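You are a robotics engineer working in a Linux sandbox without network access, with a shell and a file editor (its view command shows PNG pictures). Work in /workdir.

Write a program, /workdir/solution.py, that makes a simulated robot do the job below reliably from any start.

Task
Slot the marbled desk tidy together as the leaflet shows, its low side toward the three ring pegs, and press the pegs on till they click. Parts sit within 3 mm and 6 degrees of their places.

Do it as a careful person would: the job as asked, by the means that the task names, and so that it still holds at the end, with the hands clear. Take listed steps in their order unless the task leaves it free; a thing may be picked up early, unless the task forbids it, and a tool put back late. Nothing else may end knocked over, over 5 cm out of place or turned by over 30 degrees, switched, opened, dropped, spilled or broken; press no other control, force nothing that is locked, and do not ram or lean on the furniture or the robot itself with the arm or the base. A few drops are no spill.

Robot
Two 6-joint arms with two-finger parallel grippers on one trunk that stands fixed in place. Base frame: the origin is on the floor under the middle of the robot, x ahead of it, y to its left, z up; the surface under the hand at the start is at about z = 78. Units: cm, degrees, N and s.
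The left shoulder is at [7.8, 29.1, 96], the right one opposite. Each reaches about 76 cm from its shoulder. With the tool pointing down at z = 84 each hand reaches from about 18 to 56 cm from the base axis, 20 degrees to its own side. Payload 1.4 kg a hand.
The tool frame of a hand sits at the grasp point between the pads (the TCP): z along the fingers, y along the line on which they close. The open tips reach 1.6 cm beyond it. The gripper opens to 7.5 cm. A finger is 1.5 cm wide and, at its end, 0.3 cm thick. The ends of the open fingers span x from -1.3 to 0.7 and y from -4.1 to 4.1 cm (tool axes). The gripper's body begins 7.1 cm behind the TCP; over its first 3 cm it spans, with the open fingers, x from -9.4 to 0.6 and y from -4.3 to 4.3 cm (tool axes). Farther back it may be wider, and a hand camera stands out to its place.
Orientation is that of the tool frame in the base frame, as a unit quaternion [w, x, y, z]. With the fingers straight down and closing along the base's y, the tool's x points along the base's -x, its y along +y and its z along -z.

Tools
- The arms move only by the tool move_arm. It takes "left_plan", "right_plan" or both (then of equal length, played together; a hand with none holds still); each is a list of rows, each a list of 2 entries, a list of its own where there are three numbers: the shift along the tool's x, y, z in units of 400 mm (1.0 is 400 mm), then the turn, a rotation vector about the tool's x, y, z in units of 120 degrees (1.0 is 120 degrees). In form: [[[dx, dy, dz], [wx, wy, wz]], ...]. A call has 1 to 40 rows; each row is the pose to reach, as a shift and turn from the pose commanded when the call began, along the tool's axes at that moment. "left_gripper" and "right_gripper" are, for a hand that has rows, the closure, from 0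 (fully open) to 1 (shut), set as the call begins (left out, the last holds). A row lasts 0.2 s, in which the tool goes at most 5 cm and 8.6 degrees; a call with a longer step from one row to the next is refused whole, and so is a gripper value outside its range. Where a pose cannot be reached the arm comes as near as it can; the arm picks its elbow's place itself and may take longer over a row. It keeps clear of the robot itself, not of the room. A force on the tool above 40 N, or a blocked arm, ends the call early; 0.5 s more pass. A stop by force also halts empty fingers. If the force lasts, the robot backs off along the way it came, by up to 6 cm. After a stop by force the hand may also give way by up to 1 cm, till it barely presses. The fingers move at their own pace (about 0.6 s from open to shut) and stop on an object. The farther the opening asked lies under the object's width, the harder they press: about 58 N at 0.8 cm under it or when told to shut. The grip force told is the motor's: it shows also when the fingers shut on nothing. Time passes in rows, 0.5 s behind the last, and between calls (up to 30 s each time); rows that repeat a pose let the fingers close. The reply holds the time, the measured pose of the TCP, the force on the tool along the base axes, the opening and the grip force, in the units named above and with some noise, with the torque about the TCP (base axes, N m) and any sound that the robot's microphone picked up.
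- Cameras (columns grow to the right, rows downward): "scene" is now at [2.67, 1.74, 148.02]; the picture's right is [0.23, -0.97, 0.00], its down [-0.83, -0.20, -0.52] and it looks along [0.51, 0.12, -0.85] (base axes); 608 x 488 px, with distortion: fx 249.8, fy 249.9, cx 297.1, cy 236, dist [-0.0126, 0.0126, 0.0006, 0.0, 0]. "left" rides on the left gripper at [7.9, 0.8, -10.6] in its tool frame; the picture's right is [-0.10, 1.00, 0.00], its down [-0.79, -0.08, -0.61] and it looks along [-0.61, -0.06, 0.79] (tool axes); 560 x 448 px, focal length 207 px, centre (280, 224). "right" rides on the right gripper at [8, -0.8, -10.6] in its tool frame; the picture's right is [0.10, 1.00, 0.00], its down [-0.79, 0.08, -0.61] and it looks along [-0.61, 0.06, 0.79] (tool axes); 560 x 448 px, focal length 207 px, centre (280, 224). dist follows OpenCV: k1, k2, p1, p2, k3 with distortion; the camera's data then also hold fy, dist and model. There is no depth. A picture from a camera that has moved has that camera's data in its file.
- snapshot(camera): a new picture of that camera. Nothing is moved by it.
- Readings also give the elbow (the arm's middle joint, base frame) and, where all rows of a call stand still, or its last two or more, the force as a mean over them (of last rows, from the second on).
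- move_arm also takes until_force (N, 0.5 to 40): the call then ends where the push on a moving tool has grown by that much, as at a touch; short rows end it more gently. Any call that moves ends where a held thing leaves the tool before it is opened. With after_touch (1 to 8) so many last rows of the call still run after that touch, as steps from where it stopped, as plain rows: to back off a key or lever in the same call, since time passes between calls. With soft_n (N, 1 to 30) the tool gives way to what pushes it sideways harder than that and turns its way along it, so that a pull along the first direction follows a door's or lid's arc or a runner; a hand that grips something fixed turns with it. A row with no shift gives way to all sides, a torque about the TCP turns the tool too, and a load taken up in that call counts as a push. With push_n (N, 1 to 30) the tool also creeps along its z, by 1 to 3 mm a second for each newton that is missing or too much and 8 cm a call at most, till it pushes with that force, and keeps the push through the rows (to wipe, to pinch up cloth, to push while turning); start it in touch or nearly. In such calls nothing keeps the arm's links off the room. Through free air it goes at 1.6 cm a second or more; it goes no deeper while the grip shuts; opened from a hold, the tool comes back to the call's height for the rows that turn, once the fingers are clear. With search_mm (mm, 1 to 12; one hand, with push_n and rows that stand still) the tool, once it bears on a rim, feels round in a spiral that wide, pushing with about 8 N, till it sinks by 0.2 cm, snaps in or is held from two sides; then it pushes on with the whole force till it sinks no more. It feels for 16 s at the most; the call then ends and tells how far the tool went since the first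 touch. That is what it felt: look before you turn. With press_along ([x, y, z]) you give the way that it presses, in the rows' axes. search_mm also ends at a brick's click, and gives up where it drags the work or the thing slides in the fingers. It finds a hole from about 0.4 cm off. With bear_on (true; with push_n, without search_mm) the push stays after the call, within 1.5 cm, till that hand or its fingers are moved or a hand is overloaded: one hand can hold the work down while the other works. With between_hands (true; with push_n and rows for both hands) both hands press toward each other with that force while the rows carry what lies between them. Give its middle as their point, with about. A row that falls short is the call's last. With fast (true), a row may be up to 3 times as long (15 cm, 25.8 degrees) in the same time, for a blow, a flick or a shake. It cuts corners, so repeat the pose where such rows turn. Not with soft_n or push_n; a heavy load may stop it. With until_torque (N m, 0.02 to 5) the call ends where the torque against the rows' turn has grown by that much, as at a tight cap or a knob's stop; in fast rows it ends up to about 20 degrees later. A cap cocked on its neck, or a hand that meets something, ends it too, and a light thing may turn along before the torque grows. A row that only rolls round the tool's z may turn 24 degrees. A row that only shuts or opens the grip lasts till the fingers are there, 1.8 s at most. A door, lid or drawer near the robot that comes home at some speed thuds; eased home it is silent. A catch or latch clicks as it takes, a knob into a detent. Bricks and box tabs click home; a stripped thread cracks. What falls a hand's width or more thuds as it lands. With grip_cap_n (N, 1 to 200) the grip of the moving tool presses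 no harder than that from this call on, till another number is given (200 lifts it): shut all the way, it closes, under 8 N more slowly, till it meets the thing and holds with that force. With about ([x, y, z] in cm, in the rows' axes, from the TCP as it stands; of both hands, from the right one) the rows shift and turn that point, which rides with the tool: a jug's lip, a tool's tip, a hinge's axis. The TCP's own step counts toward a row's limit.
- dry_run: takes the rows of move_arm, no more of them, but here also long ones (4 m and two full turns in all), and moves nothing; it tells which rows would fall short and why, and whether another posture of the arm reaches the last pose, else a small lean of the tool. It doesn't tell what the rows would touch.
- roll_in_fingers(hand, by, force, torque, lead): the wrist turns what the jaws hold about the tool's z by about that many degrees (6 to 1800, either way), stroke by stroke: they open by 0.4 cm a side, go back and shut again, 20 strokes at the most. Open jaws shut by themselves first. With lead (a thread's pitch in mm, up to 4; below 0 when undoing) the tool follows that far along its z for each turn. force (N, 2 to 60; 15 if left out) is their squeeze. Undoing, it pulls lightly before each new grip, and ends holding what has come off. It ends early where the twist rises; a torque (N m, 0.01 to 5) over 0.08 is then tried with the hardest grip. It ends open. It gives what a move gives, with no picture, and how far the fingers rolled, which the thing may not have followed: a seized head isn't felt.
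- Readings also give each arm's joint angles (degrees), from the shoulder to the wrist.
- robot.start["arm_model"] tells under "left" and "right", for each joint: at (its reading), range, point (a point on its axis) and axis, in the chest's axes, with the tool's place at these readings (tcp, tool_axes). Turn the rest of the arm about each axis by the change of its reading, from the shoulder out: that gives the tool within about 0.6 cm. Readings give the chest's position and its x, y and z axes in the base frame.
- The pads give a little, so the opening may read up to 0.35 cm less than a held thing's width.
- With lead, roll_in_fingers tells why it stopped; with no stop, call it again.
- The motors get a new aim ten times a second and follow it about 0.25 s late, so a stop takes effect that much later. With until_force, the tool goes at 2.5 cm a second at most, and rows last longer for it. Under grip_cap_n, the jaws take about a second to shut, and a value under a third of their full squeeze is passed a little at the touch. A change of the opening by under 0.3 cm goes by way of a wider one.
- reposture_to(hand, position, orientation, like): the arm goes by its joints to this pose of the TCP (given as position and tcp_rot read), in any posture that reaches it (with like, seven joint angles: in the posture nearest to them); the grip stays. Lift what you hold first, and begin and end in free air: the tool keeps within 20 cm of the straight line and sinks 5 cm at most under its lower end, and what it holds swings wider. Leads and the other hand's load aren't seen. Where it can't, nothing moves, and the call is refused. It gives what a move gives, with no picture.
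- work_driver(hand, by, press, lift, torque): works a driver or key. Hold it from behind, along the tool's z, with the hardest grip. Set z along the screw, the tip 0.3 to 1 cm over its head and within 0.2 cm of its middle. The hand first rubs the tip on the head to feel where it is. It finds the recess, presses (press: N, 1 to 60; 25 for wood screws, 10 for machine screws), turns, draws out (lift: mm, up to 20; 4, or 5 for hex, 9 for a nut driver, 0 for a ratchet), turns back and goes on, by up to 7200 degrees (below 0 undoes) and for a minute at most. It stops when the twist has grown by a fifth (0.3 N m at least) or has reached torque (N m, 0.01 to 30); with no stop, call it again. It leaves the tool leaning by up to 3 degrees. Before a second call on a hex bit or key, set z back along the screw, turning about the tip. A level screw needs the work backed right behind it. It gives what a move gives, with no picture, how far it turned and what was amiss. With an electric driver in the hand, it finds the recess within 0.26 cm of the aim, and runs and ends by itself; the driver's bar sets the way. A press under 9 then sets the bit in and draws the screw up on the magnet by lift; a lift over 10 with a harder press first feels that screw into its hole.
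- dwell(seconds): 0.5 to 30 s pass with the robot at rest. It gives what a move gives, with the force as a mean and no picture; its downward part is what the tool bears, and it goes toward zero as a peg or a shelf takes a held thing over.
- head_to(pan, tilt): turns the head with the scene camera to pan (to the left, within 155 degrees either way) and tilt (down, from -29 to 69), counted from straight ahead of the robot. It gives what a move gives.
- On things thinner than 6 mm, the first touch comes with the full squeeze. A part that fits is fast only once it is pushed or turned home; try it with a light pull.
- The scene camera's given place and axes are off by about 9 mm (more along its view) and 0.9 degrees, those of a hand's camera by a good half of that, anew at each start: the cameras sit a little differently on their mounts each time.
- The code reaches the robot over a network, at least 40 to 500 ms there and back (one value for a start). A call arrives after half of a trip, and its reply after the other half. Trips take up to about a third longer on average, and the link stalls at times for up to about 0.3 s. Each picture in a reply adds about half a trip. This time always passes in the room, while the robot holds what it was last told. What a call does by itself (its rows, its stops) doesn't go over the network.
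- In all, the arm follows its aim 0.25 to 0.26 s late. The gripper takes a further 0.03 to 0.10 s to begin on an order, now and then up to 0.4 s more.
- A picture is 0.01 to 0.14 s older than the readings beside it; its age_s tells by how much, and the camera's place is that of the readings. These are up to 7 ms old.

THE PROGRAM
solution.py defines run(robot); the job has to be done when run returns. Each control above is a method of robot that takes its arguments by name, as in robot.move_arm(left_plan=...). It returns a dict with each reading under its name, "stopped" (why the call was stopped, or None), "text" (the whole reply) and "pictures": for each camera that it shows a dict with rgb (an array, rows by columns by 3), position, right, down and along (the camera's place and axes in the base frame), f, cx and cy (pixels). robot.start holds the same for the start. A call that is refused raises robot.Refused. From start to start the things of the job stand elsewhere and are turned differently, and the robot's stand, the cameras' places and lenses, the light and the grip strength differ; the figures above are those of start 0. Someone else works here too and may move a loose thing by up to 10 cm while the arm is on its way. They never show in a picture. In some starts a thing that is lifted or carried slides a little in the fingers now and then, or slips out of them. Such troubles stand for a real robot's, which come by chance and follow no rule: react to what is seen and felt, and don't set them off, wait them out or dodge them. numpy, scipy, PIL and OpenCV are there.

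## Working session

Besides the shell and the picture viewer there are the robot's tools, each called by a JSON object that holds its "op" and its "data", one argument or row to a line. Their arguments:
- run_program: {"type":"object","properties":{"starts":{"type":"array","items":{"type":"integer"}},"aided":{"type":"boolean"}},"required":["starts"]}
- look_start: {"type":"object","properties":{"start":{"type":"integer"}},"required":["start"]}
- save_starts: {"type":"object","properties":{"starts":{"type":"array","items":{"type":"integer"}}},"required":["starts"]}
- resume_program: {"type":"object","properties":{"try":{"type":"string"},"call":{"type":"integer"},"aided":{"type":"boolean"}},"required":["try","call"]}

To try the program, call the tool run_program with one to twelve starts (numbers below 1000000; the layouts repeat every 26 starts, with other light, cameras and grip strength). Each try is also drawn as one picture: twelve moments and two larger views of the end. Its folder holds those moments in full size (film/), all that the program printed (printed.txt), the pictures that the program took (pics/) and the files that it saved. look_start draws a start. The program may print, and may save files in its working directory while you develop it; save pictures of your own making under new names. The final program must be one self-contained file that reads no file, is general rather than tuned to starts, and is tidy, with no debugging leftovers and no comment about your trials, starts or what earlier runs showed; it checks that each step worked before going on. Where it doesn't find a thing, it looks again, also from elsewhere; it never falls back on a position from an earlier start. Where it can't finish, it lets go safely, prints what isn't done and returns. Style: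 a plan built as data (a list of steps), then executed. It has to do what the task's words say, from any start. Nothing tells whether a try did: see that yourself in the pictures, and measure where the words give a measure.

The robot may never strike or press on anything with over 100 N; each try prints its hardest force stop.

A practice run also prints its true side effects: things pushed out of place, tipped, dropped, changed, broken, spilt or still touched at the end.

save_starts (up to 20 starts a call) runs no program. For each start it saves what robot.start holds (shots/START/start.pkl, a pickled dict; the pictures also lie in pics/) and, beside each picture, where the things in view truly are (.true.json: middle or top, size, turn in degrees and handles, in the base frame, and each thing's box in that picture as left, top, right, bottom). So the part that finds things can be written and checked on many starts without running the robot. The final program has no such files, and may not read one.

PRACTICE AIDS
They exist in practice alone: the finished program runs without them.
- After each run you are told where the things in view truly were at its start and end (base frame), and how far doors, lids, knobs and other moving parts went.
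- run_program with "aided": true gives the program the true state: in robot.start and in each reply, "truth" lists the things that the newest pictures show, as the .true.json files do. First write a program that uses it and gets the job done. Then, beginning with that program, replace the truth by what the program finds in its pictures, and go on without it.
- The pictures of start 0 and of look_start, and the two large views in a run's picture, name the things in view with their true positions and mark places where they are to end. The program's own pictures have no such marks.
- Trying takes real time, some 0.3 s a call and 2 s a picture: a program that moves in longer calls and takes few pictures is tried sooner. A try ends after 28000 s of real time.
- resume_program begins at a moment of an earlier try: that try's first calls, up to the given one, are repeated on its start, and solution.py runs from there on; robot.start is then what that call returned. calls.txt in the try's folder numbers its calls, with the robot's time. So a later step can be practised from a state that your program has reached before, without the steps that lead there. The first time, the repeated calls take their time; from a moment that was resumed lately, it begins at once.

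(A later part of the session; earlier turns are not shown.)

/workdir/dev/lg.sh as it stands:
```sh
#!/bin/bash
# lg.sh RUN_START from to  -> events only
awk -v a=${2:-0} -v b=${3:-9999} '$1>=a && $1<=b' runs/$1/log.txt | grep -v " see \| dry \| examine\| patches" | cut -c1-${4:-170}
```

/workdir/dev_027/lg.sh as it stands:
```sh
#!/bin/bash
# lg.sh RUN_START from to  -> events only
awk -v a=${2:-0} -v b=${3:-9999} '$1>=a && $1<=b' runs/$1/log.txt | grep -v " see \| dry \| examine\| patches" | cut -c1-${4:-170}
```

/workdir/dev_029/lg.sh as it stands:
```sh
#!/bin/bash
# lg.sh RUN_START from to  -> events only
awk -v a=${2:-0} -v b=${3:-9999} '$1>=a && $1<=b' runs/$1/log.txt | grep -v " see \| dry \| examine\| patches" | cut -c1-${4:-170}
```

{"op": "run_program", "data": {
  "starts": [104,106,108,110,113,117,118,119,121,123,128,129]
}}

```text
start 104: the program ran to its end; ended at 625 s after 414 calls; force stops 0; side effects: none; picture: runs/030_start104/film.png
truly, at the start (base frame, cm): tidy base middle [48.3, 28.7, 79.2], turned 139.0 degrees; long panel middle [43.5, -0.9, 81.7], turned 0.0 degrees; long panel middle [43.5, -9.7, 82.5], turned 0.0 degrees; long panel middle [43.5, 7.9, 83.2], turned 0.0 degrees; cross panel middle [43.5, 12.3, 83.1], turned 0.0 degrees; cross panel middle [43.5, 3.5, 83.1], turned 0.0 degrees; cross panel middle [43.5, -5.3, 83.1], turned 180.0 degrees; cross panel middle [43.5, -14.1, 83.1], turned 0.0 degrees; ring peg middle [54.5, -8.5, 79.1], turned 50.0 degrees; ring peg middle [31.8, -10.1, 79.1], turned -11.0 degrees; ring peg middle [30.0, -15.4, 79.1], turned 154.0 degrees; panel board middle [43.5, -3.5, 79.4], turned -90.0 degrees; dial middle [57.5, -56.0, 82.8], turned to 0.0 degrees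 (shut 0.0, open 355.0); kitchen timer middle [57.5, -56.0, 79.7], turned -90.0 degrees; heart charm middle [65.1, 11.1, 78.5], turned -90.0 degrees; rose charm middle [66.5, 16.5, 78.5], turned -90.0 degrees
truly, at the end (base frame, cm): tidy base middle [43.0, 29.7, 79.1], turned -120.0 degrees; long panel middle [40.4, 31.2, 81.7], turned 60.0 degrees; long panel middle [44.1, 29.2, 82.5], turned 60.0 degrees; long panel middle [47.7, 27.1, 83.2], turned 60.0 degrees; cross panel middle [45.2, 31.1, 83.8], turned -30.0 degrees; cross panel middle [40.8, 23.4, 83.8], turned -30.0 degrees; cross panel middle [43.0, 27.2, 83.8], turned -30.0 degrees; cross panel middle [47.4, 34.9, 83.8], turned -30.0 degrees; ring peg middle [39.9, 36.6, 80.8], turned 35.0 degrees; ring peg middle [37.7, 32.7, 80.7], turned 18.0 degrees; ring peg middle [35.5, 28.9, 80.8], turned -173.0 degrees; dial middle [57.5, -56.0, 82.8], turned to 0.0 degrees (shut 0.0, open 355.0); kitchen timer middle [57.5, -56.0, 79.7], turned -90.0 degrees; panel board middle [43.5, -3.5, 79.4], turned -90.0 degrees; bottle top middle [60.2, 44.9, 79.1], turned -67.0 degrees; bottle top middle [60.2, 48.7, 79.1], turned -90.0 degrees
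truly, parts that move: dial turns from 0 (shut) to 355 (open) degrees: 0 at the start, 0 to 0 on the way, 0 at the end; kitchen scale tare button slides from 0 (shut) to 2 (open) mm: -0 at the start, -0 to -0 on the way, -0 at the end
done 414

start 106: the program ran to its end; ended at 1039 s after 639 calls; force stops 0; side effects: none; picture: runs/030_start106/film.png
truly, at the start (base frame, cm): tidy base middle [47.4, 19.5, 79.1], turned 25.0 degrees; long panel middle [49.7, -13.0, 81.7], turned -2.0 degrees; long panel middle [49.4, -21.8, 82.5], turned -2.0 degrees; long panel middle [49.9, -4.2, 83.2], turned -2.0 degrees; cross panel middle [50.0, 0.2, 83.1], turned -2.0 degrees; cross panel middle [49.8, -8.6, 83.1], turned -2.0 degrees; cross panel middle [49.5, -17.4, 83.1], turned 178.0 degrees; cross panel middle [49.3, -26.2, 83.1], turned -2.0 degrees; ring peg middle [36.7, -10.3, 79.1], turned 159.0 degrees; ring peg middle [34.9, -27.9, 79.1], turned -51.0 degrees; ring peg middle [57.4, -29.8, 80.0], turned -73.0 degrees; panel board middle [49.6, -15.6, 79.4], turned -92.0 degrees
truly, at the end (base frame, cm): tidy base middle [49.4, 17.5, 79.1], turned -135.0 degrees; long panel middle [47.3, 19.6, 81.7], turned 45.0 degrees; long panel middle [50.2, 16.7, 82.5], turned 45.0 degrees; long panel middle [53.2, 13.7, 83.2], turned 45.0 degrees; cross panel middle [51.8, 18.2, 83.8], turned -45.0 degrees; cross panel middle [45.6, 12.0, 83.8], turned -45.0 degrees; cross panel middle [48.7, 15.1, 83.8], turned -45.0 degrees; cross panel middle [55.0, 21.3, 83.8], turned -45.0 degrees; ring peg middle [48.2, 24.9, 80.7], turned 166.0 degrees; ring peg middle [45.1, 21.8, 80.7], turned -22.0 degrees; ring peg middle [42.0, 18.7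, 80.7], turned -36.0 degrees; panel board middle [49.7, -15.6, 79.4], turned -92.0 degrees
done 639

start 108: the program ran to its end; ended at 647 s after 405 calls; force stops 0; side effects: none; picture: runs/030_start108/film.png
truly, at the start (base frame, cm): tidy base middle [45.6, 28.1, 79.2], turned -166.0 degrees; long panel middle [34.6, -2.2, 81.7], turned 1.0 degrees; long panel middle [34.7, -11.0, 82.5], turned 1.0 degrees; long panel middle [34.5, 6.6, 83.2], turned 1.0 degrees; cross panel middle [34.4, 11.0, 83.1], turned 1.0 degrees; cross panel middle [34.5, 2.2, 83.1], turned 1.0 degrees; cross panel middle [34.6, -6.6, 83.1], turned -179.0 degrees; cross panel middle [34.7, -15.4, 83.1], turned 1.0 degrees; ring peg middle [27.1, -20.8, 80.0], turned -91.0 degrees; ring peg middle [31.3, -19.5, 80.0], turned 98.0 degrees; ring peg middle [49.4, 4.8, 79.1], turned -18.0 degrees; panel board middle [34.6, -4.8, 79.4], turned -89.0 degrees; heart charm middle [60.1, 11.1, 78.5], turned -90.0 degrees; rose charm middle [61.5, 16.5, 78.5], turned -90.0 degrees; baking paper middle [63.0, -14.1, 78.2], its own corners [[50.7, 2.4, 78.5], [50.7, -30.6, 78.0], [75.2, -30.7, 78.2], [75.2, 2.3, 78.6]], 100% lying open; baking paper middle [65.9, -14.3, 78.2], its own corners [[51.6, 0.4, 78.3], [55.9, -32.3, 78.1], [80.2, -29.1, 78.2], [75.9, 3.6, 78.6]], 100% lying open
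truly, at the end (base frame, cm): tidy base middle [41.4, 28.0, 79.1], turned -121.0 degrees; long panel middle [38.9, 29.5, 81.7], turned 59.0 degrees; long panel middle [42.5, 27.4, 82.5], turned 59.0 degrees; long panel middle [46.1, 25.2, 83.2], turned 59.0 degrees; cross panel middle [43.6, 29.2, 83.8], turned -31.0 degrees; cross panel middle [39.1, 21.7, 83.8], turned -31.0 degrees; cross panel middle [41.4, 25.4, 83.8], turned -31.0 degrees; cross panel middle [45.8, 33.0, 83.8], turned -31.0 degrees; ring peg middle [33.8, 27.4, 80.8], turned -53.0 degrees; ring peg middle [36.2, 31.1, 80.8], turned 132.0 degrees; ring peg middle [38.4, 34.9, 80.8], turned -19.0 degrees; dial middle [52.5, -56.0, 82.8], turned to 0.0 degrees (shut 0.0, open 355.0); kitchen timer middle [52.5, -56.0, 79.7], turned -90.0 degrees; panel board middle [34.6, -4.8, 79.4], turned -89.0 degrees; bottle top middle [55.2, 44.9, 79.1], turned -67.0 degrees; steel beaker middle [64.5, -38.2, 81.5], turned -90.0 degrees
truly, parts that move: dial turns from 0 (shut) to 355 (open) degrees: 0 at the start, 0 to 0 on the way, 0 at the end
done 405

start 110: the program ran to its end; ended at 932 s after 681 calls; force stops 0; side effects: none; picture: runs/030_start110/film.png
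truly, at the start (base frame, cm): tidy base middle [49.6, 13.5, 79.1], turned -26.0 degrees; long panel middle [47.3, -18.5, 81.7], turned -3.0 degrees; long panel middle [46.9, -27.2, 82.5], turned -3.0 degrees; long panel middle [47.7, -9.7, 83.2], turned -3.0 degrees; cross panel middle [47.9, -5.3, 83.1], turned -3.0 degrees; cross panel middle [47.5, -14.1, 83.1], turned -3.0 degrees; cross panel middle [47.1, -22.9, 83.1], turned 177.0 degrees; cross panel middle [46.7, -31.6, 83.1], turned -3.0 degrees; ring peg middle [43.6, -35.3, 80.0], turned -8.0 degrees; ring peg middle [59.6, -22.9, 79.1], turned 110.0 degrees; ring peg middle [37.7, -32.3, 80.0], turned 175.0 degrees; panel board middle [47.2, -21.1, 79.4], turned -93.0 degrees
truly, at the end (base frame, cm): tidy base middle [47.7, 11.8, 79.1], turned -141.0 degrees; long panel middle [45.8, 14.1, 81.7], turned 39.0 degrees; long panel middle [48.4, 10.9, 82.5], turned 39.0 degrees; long panel middle [51.0, 7.5, 83.2], turned 39.0 degrees; cross panel middle [50.2, 12.2, 83.8], turned -51.0 degrees; cross panel middle [43.3, 6.7, 83.8], turned -51.0 degrees; cross panel middle [46.7, 9.5, 83.8], turned -52.0 degrees; cross panel middle [53.6, 15.0, 83.8], turned -51.0 degrees; ring peg middle [40.4, 13.8, 80.7], turned 5.0 degrees; ring peg middle [43.9, 16.5, 80.7], turned 107.0 degrees; ring peg middle [47.3, 19.3, 80.7], turned -177.0 degrees; panel board middle [47.2, -21.1, 79.4], turned -93.0 degrees
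done 681

start 113: the program ran to its end; ended at 1003 s after 555 calls; force stops 0; side effects: none; picture: runs/030_start113/film.png
truly, at the start (base frame, cm): tidy base middle [46.0, 29.2, 79.1], turned 103.0 degrees; long panel middle [46.2, -9.0, 81.7], turned -4.0 degrees; long panel middle [45.6, -17.8, 82.5], turned -4.0 degrees; long panel middle [46.8, -0.2, 83.2], turned -4.0 degrees; cross panel middle [47.1, 4.2, 83.1], turned -4.0 degrees; cross panel middle [46.5, -4.6, 83.1], turned -4.0 degrees; cross panel middle [45.9, -13.4, 83.1], turned 176.0 degrees; cross panel middle [45.3, -22.2, 83.1], turned -4.0 degrees; ring peg middle [59.9, -18.9, 79.1], turned 78.0 degrees; ring peg middle [59.4, -14.5, 79.1], turned 91.0 degrees; ring peg middle [37.2, -14.8, 80.0], turned 173.0 degrees; panel board middle [46.0, -11.6, 79.4], turned -94.0 degrees; dial middle [62.5, -61.0, 82.8], turned to 0.0 degrees (shut 0.0, open 355.0)
truly, at the end (base frame, cm): tidy base middle [47.5, 21.1, 79.1], turned -131.0 degrees; long panel middle [45.3, 23.1, 81.7], turned 49.0 degrees; long panel middle [48.5, 20.4, 82.5], turned 49.0 degrees; long panel middle [51.6, 17.6, 83.2], turned 49.0 degrees; cross panel middle [49.9, 22.0, 83.8], turned -41.0 degrees; cross panel middle [44.1, 15.3, 83.8], turned -41.0 degrees; cross panel middle [47.0, 18.7, 83.8], turned -41.0 degrees; cross panel middle [52.8, 25.3, 83.8], turned -41.0 degrees; ring peg middle [45.8, 28.4, 80.7], turned 82.0 degrees; ring peg middle [42.9, 25.1, 80.7], turned 89.0 degrees; ring peg middle [40.0, 21.8, 80.7], turned 159.0 degrees; panel board middle [46.0, -12.0, 79.4], turned -94.0 degrees; dial middle [62.5, -61.0, 82.8], turned to 0.0 degrees (shut 0.0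, open 355.0); kitchen timer middle [62.5, -61.0, 79.7], turned -90.0 degrees
truly, parts that move: dial turns from 0 (shut) to 355 (open) degrees: 0 at the start, 0 to 0 on the way, 0 at the end
  the orange peg is not where it was
done 555

start 117: the program ran to its end; ended at 777 s after 380 calls; force stops 0; side effects: none; picture: runs/030_start117/film.png
truly, at the start (base frame, cm): tidy base middle [42.2, 31.3, 79.1], turned 73.0 degrees; long panel middle [40.7, -8.8, 81.7], turned 2.0 degrees; long panel middle [41.0, -17.5, 82.5], turned 2.0 degrees; long panel middle [40.4, 0.0, 83.2], turned 2.0 degrees; cross panel middle [40.2, 4.4, 83.1], turned 2.0 degrees; cross panel middle [40.5, -4.4, 83.1], turned 2.0 degrees; cross panel middle [40.9, -13.1, 83.1], turned -178.0 degrees; cross panel middle [41.2, -21.9, 83.1], turned 2.0 degrees; ring peg middle [36.3, -24.8, 80.0], turned -10.0 degrees; ring peg middle [50.6, -20.9, 80.0], turned 59.0 degrees; ring peg middle [45.3, 11.4, 79.1], turned -174.0 degrees; panel board middle [40.8, -11.3, 79.4], turned -88.0 degrees; dial middle [57.5, -61.0, 82.8], turned to 0.0 degrees (shut 0.0, open 355.0); kitchen timer middle [57.5, -61.0, 79.7], turned -90.0 degrees; rose charm middle [66.5, 11.5, 78.5], turned -90.0 degrees; heart charm middle [65.1, 6.1, 78.5], turned -90.0 degrees
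truly, at the end (base frame, cm): tidy base middle [40.8, 25.9, 79.1], turned -124.0 degrees; long panel middle [38.4, 27.6, 81.7], turned 56.0 degrees; long panel middle [41.8, 25.2, 82.5], turned 56.0 degrees; long panel middle [45.3, 22.8, 83.2], turned 56.0 degrees; cross panel middle [43.1, 27.1, 83.8], turned -35.0 degrees; cross panel middle [38.1, 19.8, 83.8], turned -35.0 degrees; cross panel middle [40.5, 23.4, 83.8], turned -35.0 degrees; cross panel middle [45.6, 30.7, 83.8], turned -35.0 degrees; ring peg middle [35.5, -20.3, 80.0], turned -14.0 degrees; ring peg middle [50.0, -17.4, 80.0], turned 55.0 degrees; ring peg middle [45.3, 12.0, 79.1], turned -162.0 degrees; panel board middle [40.9, -7.2, 79.4], turned -92.0 degrees; dial middle [57.5, -61.0, 82.8], turned to 0.0 degrees (shut 0.0, open 355.0); kitchen timer middle [57.5, -61.0, 79.7], turned -90.0 degrees; bottle top middle [63.8, 39.9, 79.1], turned -21.0 degrees; steel beaker middle [69.5, -43.2, 81.5], turned -90.0 degrees
truly, parts that move: dial turns from 0 (shut) to 355 (open) degrees: 0 at the start, 0 to 0 on the way, 0 at the end
  the yellow panel cannot be lifted clear
  the yellow panel has turned between the fingers
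  the rack is not where it was
  the orange peg is out of reach
  the orange peg is out of reach
  the orange peg is out of reach
  the orange peg is out of reach
  the orange peg is out of reach
  the orange peg is out of reach
NOT DONE press on the first orange peg

start 118: the program ran to its end; ended at 791 s after 543 calls; force stops 0; side effects: none; picture: runs/030_start118/film.png
truly, at the start (base frame, cm): tidy base middle [42.4, 21.8, 79.1], turned 167.0 degrees; long panel middle [44.3, -9.1, 81.7], turned 2.0 degrees; long panel middle [44.6, -17.8, 82.5], turned 2.0 degrees; long panel middle [44.0, -0.3, 83.2], turned 2.0 degrees; cross panel middle [43.8, 4.1, 83.1], turned 2.0 degrees; cross panel middle [44.1, -4.7, 83.1], turned 2.0 degrees; cross panel middle [44.4, -13.4, 83.1], turned -178.0 degrees; cross panel middle [44.7, -22.2, 83.1], turned 2.0 degrees; ring peg middle [31.7, -7.0, 79.1], turned 50.0 degrees; ring peg middle [55.4, -13.7, 78.9], turned -84.0 degrees; ring peg middle [30.5, -20.0, 79.1], turned -75.0 degrees; panel board middle [44.3, -11.6, 79.4], turned -88.0 degrees; dial middle [57.5, -66.0, 82.8], turned to 0.0 degrees (shut 0.0, open 355.0); kitchen timer middle [57.5, -66.0, 79.7], turned -90.0 degrees
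truly, at the end (base frame, cm): tidy base middle [42.4, 21.3, 79.1], turned -134.0 degrees; long panel middle [40.3, 23.4, 81.7], turned 46.0 degrees; long panel middle [43.3, 20.5, 82.5], turned 46.0 degrees; long panel middle [46.4, 17.6, 83.2], turned 46.0 degrees; cross panel middle [44.9, 22.1, 83.8], turned -44.0 degrees; cross panel middle [38.8, 15.7, 83.8], turned -44.0 degrees; cross panel middle [41.8, 18.9, 83.8], turned -44.0 degrees; cross panel middle [47.9, 25.2, 83.8], turned -44.0 degrees; ring peg middle [35.0, 22.3, 80.7], turned 64.0 degrees; ring peg middle [38.0, 25.5, 80.7], turned 15.0 degrees; ring peg middle [41.1, 28.7, 80.8], turned -54.0 degrees; panel board middle [44.3, -11.6, 79.4], turned -88.0 degrees; bottle top middle [60.2, 34.9, 79.1], turned -67.0 degrees; bottle top middle [60.2, 38.7, 79.1], turned -90.0 degrees; dial middle [57.5, -66.0, 82.8], turned to 0.0 degrees (shut 0.0, open 355.0); bottle top middle [63.8, 34.9, 79.1], turned -21.0 degrees
truly, parts that move: dial turns from 0 (shut) to 355 (open) degrees: 0 at the start, 0 to 0 on the way, 0 at the end
  the left arm fell short
done 543

start 119: the program ran to its end; ended at 997 s after 639 calls; force stops 0; side effects: none; picture: runs/030_start119/film.png
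truly, at the start (base frame, cm): tidy base middle [46.4, 18.7, 79.1], turned -106.0 degrees; long panel middle [49.6, -16.1, 81.7], turned 1.0 degrees; long panel middle [49.8, -24.9, 82.5], turned 1.0 degrees; long panel middle [49.4, -7.3, 83.2], turned 1.0 degrees; cross panel middle [49.3, -2.9, 83.1], turned 1.0 degrees; cross panel middle [49.5, -11.7, 83.1], turned 1.0 degrees; cross panel middle [49.7, -20.5, 83.1], turned -179.0 degrees; cross panel middle [49.9, -29.3, 83.1], turned 1.0 degrees; ring peg middle [35.9, -16.0, 79.1], turned -139.0 degrees; ring peg middle [36.2, -32.3, 79.1], turned 151.0 degrees; panel board middle [49.7, -18.7, 79.4], turned -89.0 degrees
truly, at the end (base frame, cm): tidy base middle [47.7, 14.3, 79.1], turned -139.0 degrees; long panel middle [45.7, 16.6, 81.7], turned 41.0 degrees; long panel middle [48.5, 13.4, 82.5], turned 41.0 degrees; long panel middle [51.2, 10.2, 83.2], turned 41.0 degrees; cross panel middle [50.1, 14.8, 83.8], turned -49.0 degrees; cross panel middle [43.5, 9.1, 83.8], turned -50.0 degrees; cross panel middle [46.8, 11.9, 83.8], turned -50.0 degrees; cross panel middle [53.5, 17.7, 83.8], turned -50.0 degrees; ring peg middle [40.4, 16.1, 80.7], turned 141.0 degrees; ring peg middle [43.7, 18.9, 80.7], turned -131.0 degrees; ring peg middle [47.1, 21.8, 80.7], turned 134.0 degrees; panel board middle [49.7, -18.7, 79.4], turned -89.0 degrees
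done 639

start 121: the program ran to its end; ended at 852 s after 599 calls; force stops 0; side effects: none; picture: runs/030_start121/film.png
truly, at the start (base frame, cm): tidy base middle [51.3, 10.6, 79.1], turned 160.0 degrees; long panel middle [50.0, -19.4, 81.7], turned 1.0 degrees; long panel middle [50.2, -28.2, 82.5], turned 1.0 degrees; long panel middle [49.8, -10.6, 83.2], turned 1.0 degrees; cross panel middle [49.7, -6.2, 83.1], turned 1.0 degrees; cross panel middle [49.9, -15.0, 83.1], turned 1.0 degrees; cross panel middle [50.1, -23.8, 83.1], turned -179.0 degrees; cross panel middle [50.3, -32.6, 83.1], turned 1.0 degrees; ring peg middle [36.9, -22.4, 79.1], turned 82.0 degrees; ring peg middle [59.1, -22.7, 80.0], turned 12.0 degrees; ring peg middle [37.6, -30.5, 79.1], turned 0.0 degrees; panel board middle [50.1, -22.0, 79.4], turned -89.0 degrees
truly, at the end (base frame, cm): tidy base middle [48.3, 10.8, 79.1], turned -143.0 degrees; long panel middle [46.6, 13.2, 81.8], turned 37.0 degrees; long panel middle [49.1, 9.8, 82.5], turned 37.0 degrees; long panel middle [51.7, 6.4, 83.3], turned 37.0 degrees; cross panel middle [50.9, 11.1, 83.8], turned -53.0 degrees; cross panel middle [43.8, 5.9, 83.8], turned -53.0 degrees; cross panel middle [47.4, 8.5, 83.8], turned -53.0 degrees; cross panel middle [54.4, 13.8, 83.8], turned -53.0 degrees; ring peg middle [48.2, 18.3, 80.7], turned 90.0 degrees; ring peg middle [42.7, -10.1, 82.2], turned 33.0 degrees; ring peg middle [42.8, -10.2, 80.0], turned 30.0 degrees; panel board middle [50.1, -22.1, 79.4], turned -89.0 degrees
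  the purple peg is out of reach
  the purple peg is out of reach
  the purple peg is out of reach
  the purple peg is out of reach
  the purple peg is out of reach
  the purple peg is out of reach
NOT DONE press on the purple peg

start 123: the program ran to its end; ended at 714 s after 501 calls; force stops 0; side effects: none; picture: runs/030_start123/film.png
truly, at the start (base frame, cm): tidy base middle [41.1, 39.8, 79.1], turned 57.0 degrees; long panel middle [42.7, 4.0, 81.7], turned -3.0 degrees; long panel middle [42.3, -4.8, 82.5], turned -3.0 degrees; long panel middle [43.2, 12.8, 83.2], turned -3.0 degrees; cross panel middle [43.4, 17.2, 83.1], turned -3.0 degrees; cross panel middle [43.0, 8.4, 83.1], turned -3.0 degrees; cross panel middle [42.5, -0.4, 83.1], turned 177.0 degrees; cross panel middle [42.1, -9.2, 83.1], turned -3.0 degrees; ring peg middle [31.1, 2.2, 78.8], turned 89.0 degrees; ring peg middle [54.1, 4.2, 79.1], turned -83.0 degrees; ring peg middle [38.5, -15.2, 80.0], turned 13.0 degrees; panel board middle [42.6, 1.4, 79.4], turned -93.0 degrees; dial middle [57.5, -51.0, 82.8], turned to 0.0 degrees (shut 0.0, open 355.0); kitchen timer middle [57.5, -51.0, 79.7], turned -90.0 degrees; heart charm middle [65.1, 16.1, 78.5], turned -90.0 degrees; rose charm middle [66.5, 21.5, 78.5], turned -90.0 degrees
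truly, at the end (base frame, cm): tidy base middle [43.4, 34.3, 79.1], turned -111.0 degrees; long panel middle [40.6, 35.4, 81.7], turned 69.0 degrees; long panel middle [44.5, 33.9, 82.5], turned 69.0 degrees; long panel middle [48.4, 32.4, 83.2], turned 69.0 degrees; cross panel middle [45.3, 36.0, 83.8], turned -21.0 degrees; cross panel middle [42.2, 27.7, 83.8], turned -21.0 degrees; cross panel middle [43.8, 31.8, 83.8], turned -21.0 degrees; cross panel middle [46.9, 40.1, 83.8], turned -21.0 degrees; ring peg middle [39.2, 40.6, 80.8], turned 61.0 degrees; ring peg middle [37.6, 36.4, 80.8], turned -77.0 degrees; ring peg middle [36.0, 32.4, 80.8], turned 48.0 degrees; dial middle [57.5, -51.0, 82.8], turned to 0.0 degrees (shut 0.0, open 355.0); kitchen timer middle [57.5, -51.0, 79.7], turned -90.0 degrees; panel board middle [42.6, 1.4, 79.4], turned -93.0 degrees; kitchen scale tare button middle [63.9, -52.0, 79.9], slid to -0.0 (shut 0.0, open 0.2); bottle top middle [60.2, 49.9, 79.1], turned -67.0 degrees
truly, parts that move: dial turns from 0 (shut) to 355 (open) degrees: 0 at the start, 0 to 0 on the way, 0 at the end; kitchen scale tare button slides from 0 (shut) to 2 (open) mm: -0 at the start, -0 to -0 on the way, -0 at the end
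done 501

start 128: the program ran to its end; ended at 991 s after 590 calls; force stops 0; side effects: none; picture: runs/030_start128/film.png
truly, at the start (base frame, cm): tidy base middle [46.9, 29.0, 79.1], turned 151.0 degrees; long panel middle [47.8, -6.5, 81.7], turned 0.0 degrees; long panel middle [47.7, -15.3, 82.5], turned 0.0 degrees; long panel middle [47.9, 2.3, 83.2], turned 0.0 degrees; cross panel middle [47.9, 6.7, 83.1], turned 0.0 degrees; cross panel middle [47.8, -2.1, 83.1], turned 0.0 degrees; cross panel middle [47.8, -10.9, 83.1], turned 180.0 degrees; cross panel middle [47.7, -19.7, 83.1], turned 0.0 degrees; ring peg middle [59.1, -23.0, 78.8], turned -95.0 degrees; ring peg middle [59.2, -5.3, 79.1], turned -149.0 degrees; ring peg middle [35.1, -12.5, 79.1], turned 129.0 degrees; panel board middle [47.8, -9.1, 79.4], turned -90.0 degrees; dial middle [62.5, -61.0, 82.8], turned to 0.0 degrees (shut 0.0, open 355.0); kitchen timer middle [62.5, -61.0, 79.7], turned -90.0 degrees
truly, at the end (base frame, cm): tidy base middle [47.2, 23.9, 79.1], turned -126.0 degrees; long panel middle [44.8, 25.7, 81.7], turned 54.0 degrees; long panel middle [48.2, 23.2, 82.5], turned 54.0 degrees; long panel middle [51.6, 20.7, 83.2], turned 54.0 degrees; cross panel middle [49.5, 25.0, 83.8], turned -36.0 degrees; cross panel middle [44.3, 17.8, 83.8], turned -36.0 degrees; cross panel middle [46.9, 21.4, 83.8], turned -37.0 degrees; cross panel middle [52.1, 28.5, 83.8], turned -36.0 degrees; ring peg middle [39.7, 23.9, 80.8], turned 20.0 degrees; ring peg middle [42.3, 27.5, 80.7], turned -128.0 degrees; ring peg middle [44.9, 31.0, 80.7], turned 150.0 degrees; panel board middle [47.8, -9.1, 79.4], turned -90.0 degrees; dial middle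 [62.5, -61.0, 82.8], turned to 0.0 degrees (shut 0.0, open 355.0); kitchen timer middle [62.5, -61.0, 79.7], turned -90.0 degrees; bottle top middle [65.2, 39.9, 79.1], turned -67.0 degrees
truly, parts that move: dial turns from 0 (shut) to 355 (open) degrees: 0 at the start, 0 to 0 on the way, 0 at the end
  the left arm fell short
done 590

start 129: the program ran to its end; ended at 640 s after 443 calls; force stops 0; side effects: none; picture: runs/030_start129/film.png
truly, at the start (base frame, cm): tidy base middle [46.7, 29.8, 79.1], turned -169.0 degrees; long panel middle [49.4, -2.2, 81.7], turned 0.0 degrees; long panel middle [49.4, -11.0, 82.5], turned 0.0 degrees; long panel middle [49.5, 6.6, 83.2], turned 0.0 degrees; cross panel middle [49.6, 11.0, 83.1], turned 0.0 degrees; cross panel middle [49.5, 2.2, 83.1], turned 0.0 degrees; cross panel middle [49.4, -6.6, 83.1], turned 180.0 degrees; cross panel middle [49.3, -15.4, 83.1], turned 0.0 degrees; ring peg middle [39.9, -21.7, 80.0], turned 31.0 degrees; ring peg middle [35.3, -16.0, 79.1], turned -126.0 degrees; ring peg middle [36.1, -9.0, 79.1], turned -23.0 degrees; panel board middle [49.4, -4.8, 79.4], turned -90.0 degrees; dial middle [62.5, -61.0, 82.8], turned to 0.0 degrees (shut 0.0, open 355.0); kitchen timer middle [62.5, -61.0, 79.7], turned -90.0 degrees
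truly, at the end (base frame, cm): tidy base middle [48.9, 28.4, 79.1], turned -121.0 degrees; long panel middle [46.4, 29.9, 81.7], turned 59.0 degrees; long panel middle [50.0, 27.8, 82.5], turned 59.0 degrees; long panel middle [53.6, 25.6, 83.2], turned 59.0 degrees; cross panel middle [51.1, 29.7, 83.8], turned -31.0 degrees; cross panel middle [46.6, 22.1, 83.8], turned -31.0 degrees; cross panel middle [48.9, 25.9, 83.8], turned -31.0 degrees; cross panel middle [53.4, 33.4, 83.8], turned -31.0 degrees; ring peg middle [41.4, 27.8, 80.7], turned 58.0 degrees; ring peg middle [43.7, 31.6, 80.7], turned -99.0 degrees; ring peg middle [46.0, 35.3, 80.7], turned -7.0 degrees; panel board middle [49.4, -4.8, 79.4], turned -91.0 degrees; dial middle [62.5, -61.0, 82.8], turned to 0.0 degrees (shut 0.0, open 355.0); bottle top middle [65.2, 39.9, 79.1], turned -67.0 degrees; kitchen timer middle [62.5, -61.0, 79.7], turned -90.0 degrees; bottle top middle [65.2, 43.7, 79.1], turned -90.0 degrees
truly, parts that move: dial turns from 0 (shut) to 355 (open) degrees: 0 at the start, 0 to 0 on the way, 0 at the end
  the teal panel sticks on its way down
done 443
```

```bash
cd /workdir; dev/lg.sh 030_start117 0 400 200
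```

```text
  0    0 ===== 0 survey []
  2    2 choose scene rack [('0.79', 182), ('0.78', 182), ('0.76', 179), ('0.77', 177), ('0.30', 71), ('0.29', 64)] [ 43.5  -11.75  78.9 ] 4.0
  3    2 choose left base [('0.93', 172), ('0.94', 172), ('0.51', 122), ('0.79', 150), ('0.51', 92), ('0.63', 118)] [44.   35.66 79.5 ] 75.0
  3    2 ===== 1 fit_long ['blue', -135]
  3    2 turn 48.77870965959187 48.77870965959187
 13   25 GROOVES 0.0 [-0.11  0.12 -0.24  0.09  0.06 -0.18] [-1.6  0.8  0.7] 3.89
 14   28 gripped 3.59 55.6 [-3.1  0.8 -0.7]
 16   35 turned 3.59 55.1 [ 2.5 -0.9 -0.2]
 28   55 gripped 0.43 56.2 [-0.2 -0.9 -0.1]
 39   78 HOVER [-0.59  0.01  0.76 -0.05  3.99 -0.2 ]
 41   79 CORNER [-0.52 -0.01  0.04 -0.11  3.9  -0.3 ] [-0.6 -0.4  1.5]
 43   84 DOWN [-0.05  0.06 -0.03 -0.04  0.68  0.44] [-1.7  3.7 11.9]
 49   92 INSPECT blue panel [-0.01 -0.05 -0.06 -0.11  0.04  0.04]
 49   92 ===== 2 fit_long ['yellow', -135]
 59  118 gripped 0.41 55.9 [-2.   2.8 -0.2]
 60  118 TROUBLE the yellow panel cannot be lifted clear
 66  136 SURPRISE [ 0.51 -0.43 -0.07 -0.58 -0.15 -0.65]
 67  136 TROUBLE the yellow panel has turned between the fingers
 74  156 TROUBLE the rack is not where it was
 78  166 choose scene rack [('0.86', 96), ('0.87', 97), ('0.37', 42), ('0.88', 97), ('0.81', 90), ('0.27', 42)] [37.5 -6.5 78.9] 0.0
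 85  181 HOVER 10 [-0.37  0.02  2.45  0.03  4.09 -0.06]
 87  185 RAILS [-0.21  0.07  1.12 -0.22  0.7   0.11] [ 3.1 -3.8  0.2]
 88  188 down [ 0.15  0.07  0.06 -0.18 -0.01  0.  ] [ 2.2 -1.5  1.1]
 89  190 pivot [0.3 0.  7.5] 0.46 6.3
 95  197 INSPECT yellow panel [ 0.87  0.03  0.01  0.09 -0.08 -0.  ]
 95  197 turn 9.749358598873243 9.749358598873243
106  220 GROOVES 0.0 [ 0.07  0.02 -0.01 -0.96  0.01 -0.09] [-0.4 -0.1  1.5] 3.92
107  224 gripped 3.59 55.5 [ 2.1 -1.  -0.5]
109  227 turned 3.59 55.8 [-3.7 -0.2  0. ]
121  247 gripped 0.43 56.7 [ 0.7 -1.2  1.5]
132  271 HOVER [-0.59  0.03  0.81 -0.1   4.07  0.1 ]
134  274 CORNER [-0.42 -0.08  0.16 -0.08  3.9  -0.03] [1.6 0.6 0.4]
136  280 DOWN [-0.01 -0.   -0.08  0.04  0.73  0.02] [-7.3  1.8  7.1]
142  288 INSPECT yellow panel [-0.01  0.   -0.04 -0.11 -0.17 -0.03]
142  288 ===== 3 fit_long ['pink', -135]
151  312 gripped 0.41 55.7 [ 3.3 -3.8  0.2]
163  341 HOVER [-0.48 -0.03  0.69 -0.06  4.01 -0.17]
165  343 CORNER [-0.29  0.04  0.06 -0.18  3.97  0.15] [-0.4 -0.2  3.7]
167  349 DOWN [-0.    0.06  0.02 -0.01  0.43  0.31] [-0.4  1.9  9.7]
173  358 INSPECT pink panel [-0.02  0.01 -0.07 -0.15 -0.16 -0.  ]
173  358 ===== 4 fit_cross [4, 2.2, -135]
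189  396 INSPECT blue panel [-0.   -0.02 -0.   -0.22  0.04 -0.08]
202  426 gripped 0.41 55.9 [-1.6  0.4 -0.4]
216  455 down 7.2 [ 0.02 -0.05  7.31 -0.08 -0.09  0.07] [-0.8  0.   2.9]
218  460 down 5.7 [-0.01  0.03  5.63  0.05  0.22  0.17] [-0.1  0.5  1. ]
220  464 down 4.2 [ 0.04 -0.02  4.13  0.    0.09  0.09] [-0.5  0.6  1.4]
222  468 down 2.8 [-0.05  0.01  2.86  0.05  0.1  -0.  ] [0.  0.3 1.2]
224  472 down 1.6 [ 0.   -0.04  1.58  0.06  0.04  0.05] [-0.2 -0.1  1.9]
226  477 down -0.15 [ 0.03 -0.03  0.04 -0.01  0.21 -0.04] [-3.6  0.3  3.4]
232  486 INSPECT teal panel [-0.01 -0.03  0.02  0.19  0.61  0.01]
232  486 ===== 5 fit_cross [0, -2.2, -25]
232  486 turn 111.84117238700992 111.84117238700992
241  509 gripped 0.43 55.9 [-0.8  0.6  0.3]
244  519 turned 0.43 56.0 [ 3.4 -1.1  1.7]
255  536 gripped 0.41 55.8 [-2.8  1.5  1.2]
269  561 down 7.2 [ 0.13  0.04  7.34 -0.11 -0.04  0.07] [-2.   0.5  1.1]
271  564 down 5.7 [-0.07 -0.02  5.76 -0.11 -0.02  0.24] [ 0.1 -0.4  1. ]
273  567 down 4.2 [-0.07  0.02  4.06 -0.01  0.64 -0.31] [3.9 0.6 0.6]
275  570 down 2.8 [-0.04  0.05  2.86  0.2  -0.04 -0.4 ] [-0.9 -0.5  1.5]
277  573 down 1.6 [ 0.04  0.03  1.64 -0.23 -0.54 -0.06] [-0.5 -0.3  2.5]
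279  576 down -0.15 [-0.    0.05  0.11 -0.13 -0.3   0.12] [0.8 1.3 9.7]
285  585 INSPECT teal panel [-0.03  0.02  0.05 -0.18  0.29 -0.06]
285  585 ===== 6 fit_cross [2, 6.6, -25]
297  610 gripped 0.41 55.7 [ 2.6 -3.6  0.2]
312  636 down 7.2 [ 0.02  0.08  7.28  0.01 -0.02 -0.22] [-3.6  0.  -0.8]
314  639 down 5.7 [-0.06  0.04  5.81  0.01 -0.11 -0.12] [0.1 0.7 2. ]
316  642 down 4.2 [ 0.03  0.03  4.06 -0.18  0.12  0.27] [-0.4  0.7  1.6]
318  645 down 2.8 [-0.06 -0.03  2.83 -0.07 -0.07  0.16] [ 1. -1.  1.]
320  648 down 1.6 [-0.03  0.    1.53 -0.02 -0.02 -0.29] [ 3.9 -0.1  0.1]
322  652 down -0.15 [ 0.03  0.02  0.16  0.1  -0.18 -0.24] [-0.1  0.6  9.2]
328  660 INSPECT teal panel [ 0.06  0.02  0.03  0.43  0.05 -0.22]
328  660 ===== 7 fit_cross [6, -6.6, -25]
336  682 gripped 0.41 55.8 [ 1.2 -2.6  2.7]
349  710 down 7.2 [ 0.05  0.04  7.28 -0.07  0.   -0.24] [-1.2 -1.2  1.3]
351  713 down 5.7 [ 0.04  0.04  5.6  -0.03 -0.31  0.34] [-3.9 -2.1 -0.8]
353  716 down 4.2 [-0.01 -0.02  4.17 -0.26 -0.06  0.01] [-1.2 -1.1  1.8]
355  719 down 2.8 [ 0.    0.04  2.76 -0.07 -0.31  0.08] [-0.4  0.4  1.9]
357  722 down 1.6 [-0.08  0.    1.6  -0.02  0.26  0.12] [-0.3  0.9  1.7]
359  726 down -0.15 [ 0.05  0.08  0.07  0.25 -0.01 -0.15] [-2.1  0.3  6.6]
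365  734 INSPECT teal panel [ 0.03  0.03  0.04  0.2   0.1  -0.08]
365  734 ===== 8 fit_peg [0, -25]
374  761 choose left orange peg [('0.47', 8)] [46.44 11.59 78.9 ] 119.99999999999999
377  768 hole False 0.8198589
379  775 TROUBLE the orange peg is out of reach
379  775 TROUBLE the orange peg is out of reach
379  775 TROUBLE the orange peg is out of reach
379  775 TROUBLE the orange peg is out of reach
379  775 TROUBLE the orange peg is out of reach
379  775 TROUBLE the orange peg is out of reach
379  775 NOT DONE
380  775 real time 2249.7211084365845 cpu 107.858181949
```

```bash
cd /workdir && ls runs/030_start121/*.pkl; awk '$1>=430' runs/030_start121/log.txt | grep -v " dry \| see right rack\| see left rack\| see left base" | cut -c1-220
```

```text
runs/030_start121/state00_0.pkl
runs/030_start121/state01_3.pkl
runs/030_start121/state02_53.pkl
runs/030_start121/state03_113.pkl
runs/030_start121/state04_189.pkl
runs/030_start121/state05_265.pkl
runs/030_start121/state06_321.pkl
runs/030_start121/state07_393.pkl
runs/030_start121/state08_467.pkl
runs/030_start121/state09_550.pkl
437  622 gripped 0.4 56.8 [-2.9  3.3 -0.4]
444  635 see right base 0.75 331 [ 0.11 -0.11  0.09 -0.23  0.03  0.08]
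444  635 see right teal panel 0.72 60 [-0.17  0.03  0.09 -0.01 -0.32  0.02]
444  635 see left teal panel 0.67 33 [ 0.01 -0.04  0.06 -0.02  0.08  0.12]
448  638 see right base 0.74 328 [ 0.09  0.02  0.11 -0.05  0.02 -0.04]
448  638 see right teal panel 0.91 75 [-0.02 -0.04 -0.05  0.01 -0.22 -0.  ]
448  638 see left teal panel 0.71 35 [ 0.01  0.    0.01 -0.04  0.04 -0.05]
451  641 down 7.2 [-0.15 -0.08  7.18  0.17 -0.03  0.16] [ 4.9 -1.5  1.2]
453  643 down 5.7 [-0.02 -0.01  5.9   0.05  0.01  0.17] [-5.   0.4 -1.4]
455  645 down 4.2 [ 0.17 -0.01  4.28  0.09 -0.25  0.05] [-0.7 -0.1  1.5]
457  647 down 2.8 [ 0.09 -0.05  2.74  0.03  0.   -0.37] [ 0.2 -0.4  0.9]
459  649 down 1.6 [ 0.04 -0.01  1.65 -0.08  0.03 -0.04] [-4.7  1.4 -0.3]
461  652 down -0.15 [ 0.22  0.    0.32 -0.1  -1.27 -0.46] [-4.6  1.7  6.1]
467  657 see right base 0.68 307 [ 0.26  0.16  0.14 -0.42 -0.07  0.1 ]
467  657 see left teal panel 1.00 47 [ 0.06 -0.01  0.02 -0.11  0.26 -0.1 ]
467  657 see right teal panel 0.78 18 [ 0.03  0.3  -0.32  0.01 -0.58  0.02]
467  657 INSPECT teal panel [ 0.05 -0.01  0.02 -0.11  0.26 -0.09]
467  657 ===== 8 fit_peg [0, -25]
470  668 see scene rack 0.71 72 [ 0.61 -0.22 -0.8   0.03  0.14  0.13]
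470  668 patches orange [(np.float64(-0.85), array([ 36.3, -30.6])), (np.float64(-0.84), array([ 35.54, -22.5 ]))]
473  672 patches orange [(np.float64(-0.95), array([ 36.16, -30.81])), (np.float64(-0.81), array([ 35.42, -22.76]))]
473  672 examine [0.5  0.37 0.2  0.21 0.23 0.29 0.33 0.32 0.23 0.17 0.21 0.29 0.45]
477  679 patches orange [(np.float64(-0.95), array([ 35.45, -22.63])), (np.float64(-0.94), array([ 36.23, -30.66]))]
477  679 examine [1.   0.68 0.64 0.56 0.43 0.46 0.53 0.58 0.71 0.52 0.42 0.46 0.65]
477  679 choose right orange peg [('1.00', 30)] [ 36.23 -30.66  78.  ] 0.0
482  684 relay right True [ 35.92 -30.63  80.09   1.66 159.99  -0.29] [ 41.21 -10.36  78.9    0.     0.    29.16]
484  688 see right orange peg 0.97 29 [ 0.    0.   -0.01  0.01 -0.02  0.7 ]
486  690 see right orange peg 0.94 30 [-0.04 -0.06 -0.02  0.05 -0.02  0.89]
488  692 see right orange peg 0.97 35 [-0.02  0.05  0.04 -0.07  0.05  0.88]
490  693 see right orange peg 0.74 28 [-0.02 -0.01 -0.   -0.01 -0.01  0.83]
491  695 gripped 1.68 57.1 [0.1 0.2 1.8]
495  700 see right orange peg 0.50 8 [-0.01  0.01 -0.   -0.01 -0.01 -0.  ]
497  703 see right orange peg 0.50 8 [-0.    0.    0.   -0.    0.01 -0.  ]
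504  713 patches orange [(np.float64(-0.58), array([ 35.4 , -22.45])), (np.float64(-0.46), array([ 41.46, -10.36]))]
504  713 examine [0.38 0.36 0.18 0.06 0.19 0.19 0.21 0.31 0.24 0.19 0.17 0.21 0.18]
508  720 patches orange [(np.float64(-0.64), array([ 46.43, -19.42])), (np.float64(-0.43), array([ 41.3 , -10.34])), (np.float64(-0.41), array([ 50.19, -23.9 ])), (np.float64(0.31), array([44.62, -7.51])), (np.float64(0.
508  720 examine [0.58 0.54 0.39 0.27 0.39 0.35 0.35 0.45 0.47 0.49 0.36 0.38 0.3 ]
508  720 choose right orange peg [('0.40', 12)] [ 41.3  -10.34  78.9 ] 0.0
511  726 see scene rack 0.70 71 [ 0.27 -0.11 -0.39  0.02  0.1   0.01]
511  726 patches orange [(np.float64(-0.86), array([ 35.53, -22.44])), (np.float64(-0.31), array([ 41.49, -10.24]))]
514  730 patches orange [(np.float64(-0.96), array([ 35.46, -22.44])), (np.float64(-0.38), array([ 41.37, -10.31]))]
514  730 examine [0.5  0.44 0.26 0.21 0.17 0.19 0.38 0.38 0.23 0.21 0.17 0.22 0.38]
518  737 patches orange [(np.float64(-0.86), array([ 35.59, -22.47])), (np.float64(-0.44), array([42.24, -9.87])), (np.float64(0.25), array([ 44.89, -32.77])), (np.float64(0.61), array([51.28, -6.58])), (np.float64(0.73)
518  737 examine [1.   0.65 0.63 0.61 0.45 0.38 0.57 0.59 0.54 0.56 0.4  0.41 0.63]
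518  737 choose right orange peg [('1.00', 30)] [ 35.59 -22.47  78.  ] 0.0
523  746 see left orange peg 1.00 25 [-0.18 -0.04  0.07  0.   -0.05  2.93]
525  748 see left orange peg 1.00 36 [-0.13 -0.1   0.04 -0.03  0.01  0.71]
527  750 see left orange peg 1.00 36 [ 0.   -0.1   0.13 -0.02 -0.    1.42]
529  751 see left orange peg 0.97 34 [-0.02  0.08 -0.08 -0.03 -0.1   1.2 ]
532  754 gripped 1.68 57.3 [-1.6  2.6  0.1]
536  763 see left orange peg 0.67 10 [ 0.05 -0.01  0.07  0.01  0.15  0.  ]
538  764 see left orange peg 0.60 9 [ 0.01 -0.01  0.01  0.01  0.07 -0.  ]
540  766 see left orange peg 0.67 10 [ 0.01 -0.01 -0.    0.01  0.1   0.  ]
544  770 hover [ 0.01 -0.02  0.82  0.19  0.1   0.22]
546  772 see left orange peg 1.00 15 [ 0.02 -0.   -0.01  0.    0.16  0.  ]
546  772 touch [ 0.01 -0.06  0.3   0.14  0.2  -0.14] [-4.4  2.6  6. ]
547  774    REPLY None ['heard: snap']
547  774 pressed 10 [ 0.13  0.01 -0.15 -0.33  0.11  0.06] [-6.9  2.7 13.3]
550  777 ===== 9 fit_peg [1, -25]
553  783 see scene rack 0.71 72 [ 0.17 -0.07 -0.25  0.02  0.08  0.01]
553  783 patches purple [(np.float64(-0.64), array([ 57.63, -22.32])), (np.float64(0.57), array([43.75, 12.05]))]
556  788 patches purple [(np.float64(-0.9), array([ 57.72, -22.46]))]
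556  788 examine [0.48 0.42 0.19 0.19 0.19 0.27 0.43 0.4  0.23 0.23 0.23 0.29 0.41]
560  796 patches purple [(np.float64(-0.88), array([ 57.73, -22.58]))]
560  796 examine [0.9  0.67 0.51 0.47 0.43 0.48 0.63 0.61 0.51 0.5  0.44 0.45 0.64]
560  796 choose right purple peg [('0.83', 25)] [ 57.73 -22.58  78.9 ] 0.0
565  801 relay right True [ 57.39 -22.72  80.99 -11.27 159.64   1.99] [ 41.22 -10.08  78.9    0.     0.    29.51]
567  807 see right purple peg 0.87 26 [ 0.01  0.14 -0.02 -0.01 -0.01  0.23]
569  809 see right purple peg 0.88 28 [ 0.02 -0.03 -0.    0.04  0.01 -1.14]
571  810 see right purple peg 0.69 25 [ 0.    0.08  0.   -0.07 -0.01  1.14]
573  812 see right purple peg 0.34 13 [ 0.    0.    0.01 -0.03 -0.01  0.19]
575  814 gripped 1.68 57.6 [-5.5  0.6  0. ]
579  820 see right purple peg 0.44 7 [ 0.01  0.01  0.02 -0.01  0.04 -0.  ]
579  820 see right purple peg 0.50 9 [ 0.02  0.01  0.03 -0.01 -0.02 -0.  ]
581  822 see right purple peg 0.44 7 [-0.    0.   -0.01 -0.   -0.12  0.  ]
581  822 see right purple peg 0.44 7 [-0.02  0.   -0.   -0.   -0.43  0.  ]
588  833 patches purple [(np.float64(-0.47), array([43.5 , -9.68])), (np.float64(3.63), array([49.78, 24.12]))]
588  833 examine [0.26 0.33 0.35 0.29 0.21 0.24 0.3  0.34 0.34 0.21 0.24 0.26 0.29]
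592  840 patches purple [(np.float64(-0.65), array([41.91, -8.08]))]
592  840 examine [0.56 0.52 0.62 0.63 0.5  0.43 0.46 0.53 0.58 0.53 0.49 0.43 0.5 ]
592  840 choose right purple peg [('0.67', 22)] [41.36 -9.03 79.8 ] 59.99999999999999
596  845 see right purple peg 0.79 27 [ 0.01 -0.3   0.    8.09  0.01 -0.01]
596  845 hole True 0.8705119
598  850 TROUBLE the purple peg is out of reach
598  850 TROUBLE the purple peg is out of reach
598  850 TROUBLE the purple peg is out of reach
598  850 TROUBLE the purple peg is out of reach
598  850 TROUBLE the purple peg is out of reach
598  850 TROUBLE the purple peg is out of reach
598  850 NOT DONE
599  850 real time 2566.778849363327 cpu 125.01987373
```

```bash
cd /workdir && awk '$1>=49 && $1<=80' runs/030_start117/log.txt | cut -c1-200; sed -n 50,80p runs/030_start117/calls.txt | cut -c1-220; ls runs/030_start117/ov0[5-7]*; awk '$1>=365' runs/030_start117/log.txt | cut -c1-260 | head -30
```

```text
 49   92 see right base 0.95 195 [-0.06  0.05 -0.01 -0.12 -0.11 -0.07] [0.24] leans [0.52]
 49   92 see left blue panel 0.77 88 [-0.04 -0.05 -0.05 -0.59  0.12  0.03]
 49   92 see right blue panel 0.96 122 [ 0.04 -0.02  0.02 -0.04 -0.08  0.01]
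 49   92 INSPECT blue panel [-0.01 -0.05 -0.06 -0.11  0.04  0.04]
 49   92 ===== 2 fit_long ['yellow', -135]
 52  107 see left rack 0.77 379 [-0.13 -0.18  0.2  -0.21  0.19  0.51]
 54  110 see left rack 0.70 376 [ 0.07  0.07 -0.03  0.08 -0.06  0.24]
 56  112 see left rack 0.67 370 [ 0.04  0.07 -0.03  0.04 -0.02  0.24]
 59  118 gripped 0.41 55.9 [-2.   2.8 -0.2]
 60  118 see left rack 0.69 351 [-0.03 -0.03  0.05 -0.01 -0.01  0.01]
 60  118 TROUBLE the yellow panel cannot be lifted clear
 66  136 SURPRISE [ 0.51 -0.43 -0.07 -0.58 -0.15 -0.65]
 66  136 see left base 0.85 232 [ 0.59 -0.44 -0.   -0.24 -0.14 -0.88] [8.04] leans [7.93]
 67  136 see right base 0.86 196 [ 0.32 -0.12  0.   -0.14  0.02  0.3 ] [0.41] leans [8.34]
 67  136 see right yellow panel 0.81 83 [-0.97  0.02 -0.87 -0.05  9.47 -0.07]
 67  136 see left yellow panel 0.70 97 [-0.02 -0.   -0.02 -0.1  -0.07 -0.01]
 67  136 TROUBLE the yellow panel has turned between the fingers
 73  156 see left rack 0.02 8 [-0.31 -0.23  0.06 -0.17  0.19 -0.28]
 73  156 see left rack 0.12 37 [-0.02  1.71  0.03  0.36  0.01 -3.29]
 74  156 see left rack 0.01 5 [-0.37  0.07 -0.07  0.13  0.26 -0.25]
 74  156 see left rack 0.12 38 [-0.03  1.76  0.05  0.31  0.01 -3.36]
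 74  156 TROUBLE the rack is not where it was
 78  166 choose scene rack [('0.86', 96), ('0.87', 97), ('0.37', 42), ('0.88', 97), ('0.81', 90), ('0.27', 42)] [37.5 -6.5 78.9] 0.0
50 101.6 s move_arm
51 106.6 s move_arm
52 107.1 s snapshot
53 109.5 s move_arm
54 110.0 s snapshot
55 112.2 s move_arm
56 112.8 s snapshot
57 114.7 s move_arm
58 115.9 s move_arm
59 117.5 s move_arm
60 118.0 s snapshot
61 120.5 s move_arm
62 122.9 s move_arm
63 124.5 s move_arm
64 129.5 s move_arm
65 135.7 s move_arm
66 136.2 s snapshot
67 137.6 s snapshot
68 139.9 s move_arm
69 141.6 s move_arm
70 147.6 s move_arm
71 151.3 s move_arm
72 156.2 s move_arm
73 156.7 s snapshot
74 158.0 s snapshot
75 160.3 s move_arm
76 161.7 s move_arm
77 166.5 s move_arm
78 167.1 s snapshot
79 170.2 s move_arm
80 174.7 s move_arm
runs/030_start117/ov052.jpg
runs/030_start117/ov054.jpg
runs/030_start117/ov056.jpg
runs/030_start117/ov060.jpg
runs/030_start117/ov066.jpg
runs/030_start117/ov067.jpg
runs/030_start117/ov073.jpg
runs/030_start117/ov074.jpg
runs/030_start117/ov078.jpg
365  734 see right base 0.79 362 [ 0.12  0.09  0.09 -0.12  0.07  0.01]
365  734 see left teal panel 1.00 48 [ 0.03  0.03  0.05  0.2   0.04 -0.08]
365  734 see right teal panel 0.79 23 [-0.    0.02 -0.01  0.    0.06 -0.  ]
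365  734 INSPECT teal panel [ 0.03  0.03  0.04  0.2   0.1  -0.08]
365  734 ===== 8 fit_peg [0, -25]
368  748 see scene rack 0.95 84 [-0.15  0.04  0.16  0.03 -0.04  0.12]
368  748 patches orange [(np.float64(-0.85), array([45.94, 12.63])), (np.float64(-0.32), array([ 36.5 , -19.75])), (np.float64(1.06), array([ 40.59, -17.34]))]
371  754 see left rack 0.96 111 [-0.17 -0.24 -0.15  0.12  0.02 -0.03]
371  754 patches orange [(np.float64(-0.69), array([ 35.95, -20.02])), (np.float64(-0.36), array([39.04, 20.16])), (np.float64(-0.16), array([36.92, 17.13])), (np.float64(0.83), array([46.66, 12.58]))]
371  754 examine [0.18 0.05 0.06 0.06 0.08 0.5  0.29 0.   0.   0.06 0.07 0.22 0.21]
374  761 see left rack 0.93 108 [-0.12  0.06 -0.09  0.1   0.11 -0.06]
374  761 patches orange [(np.float64(-0.76), array([45.89, 12.54])), (np.float64(-0.36), array([39.69,  0.67])), (np.float64(-0.03), array([38.4 , -3.91])), (np.float64(0.31), array([39.52,  9.27])), (np.float64(0.38), array([43.01, 26.93])), (np.float64(0.41)
374  761 examine [0.62 0.49 0.31 0.29 0.35 0.74 0.6  0.35 0.24 0.36 0.4  0.53 0.58]
374  761 choose left orange peg [('0.47', 8)] [46.44 11.59 78.9 ] 119.99999999999999
377  768 see left rack 0.96 105 [-0.07 -0.23 -0.13  0.07  0.01 -0.07]
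377  768 see left orange peg 1.00 14 [0.01 0.07 0.24 1.82 0.01 0.  ]
377  768 hole False 0.8198589
379  775 TROUBLE the orange peg is out of reach
379  775 TROUBLE the orange peg is out of reach
379  775 TROUBLE the orange peg is out of reach
379  775 TROUBLE the orange peg is out of reach
379  775 TROUBLE the orange peg is out of reach
379  775 TROUBLE the orange peg is out of reach
379  775 NOT DONE
380  775 real time 2249.7211084365845 cpu 107.858181949
```

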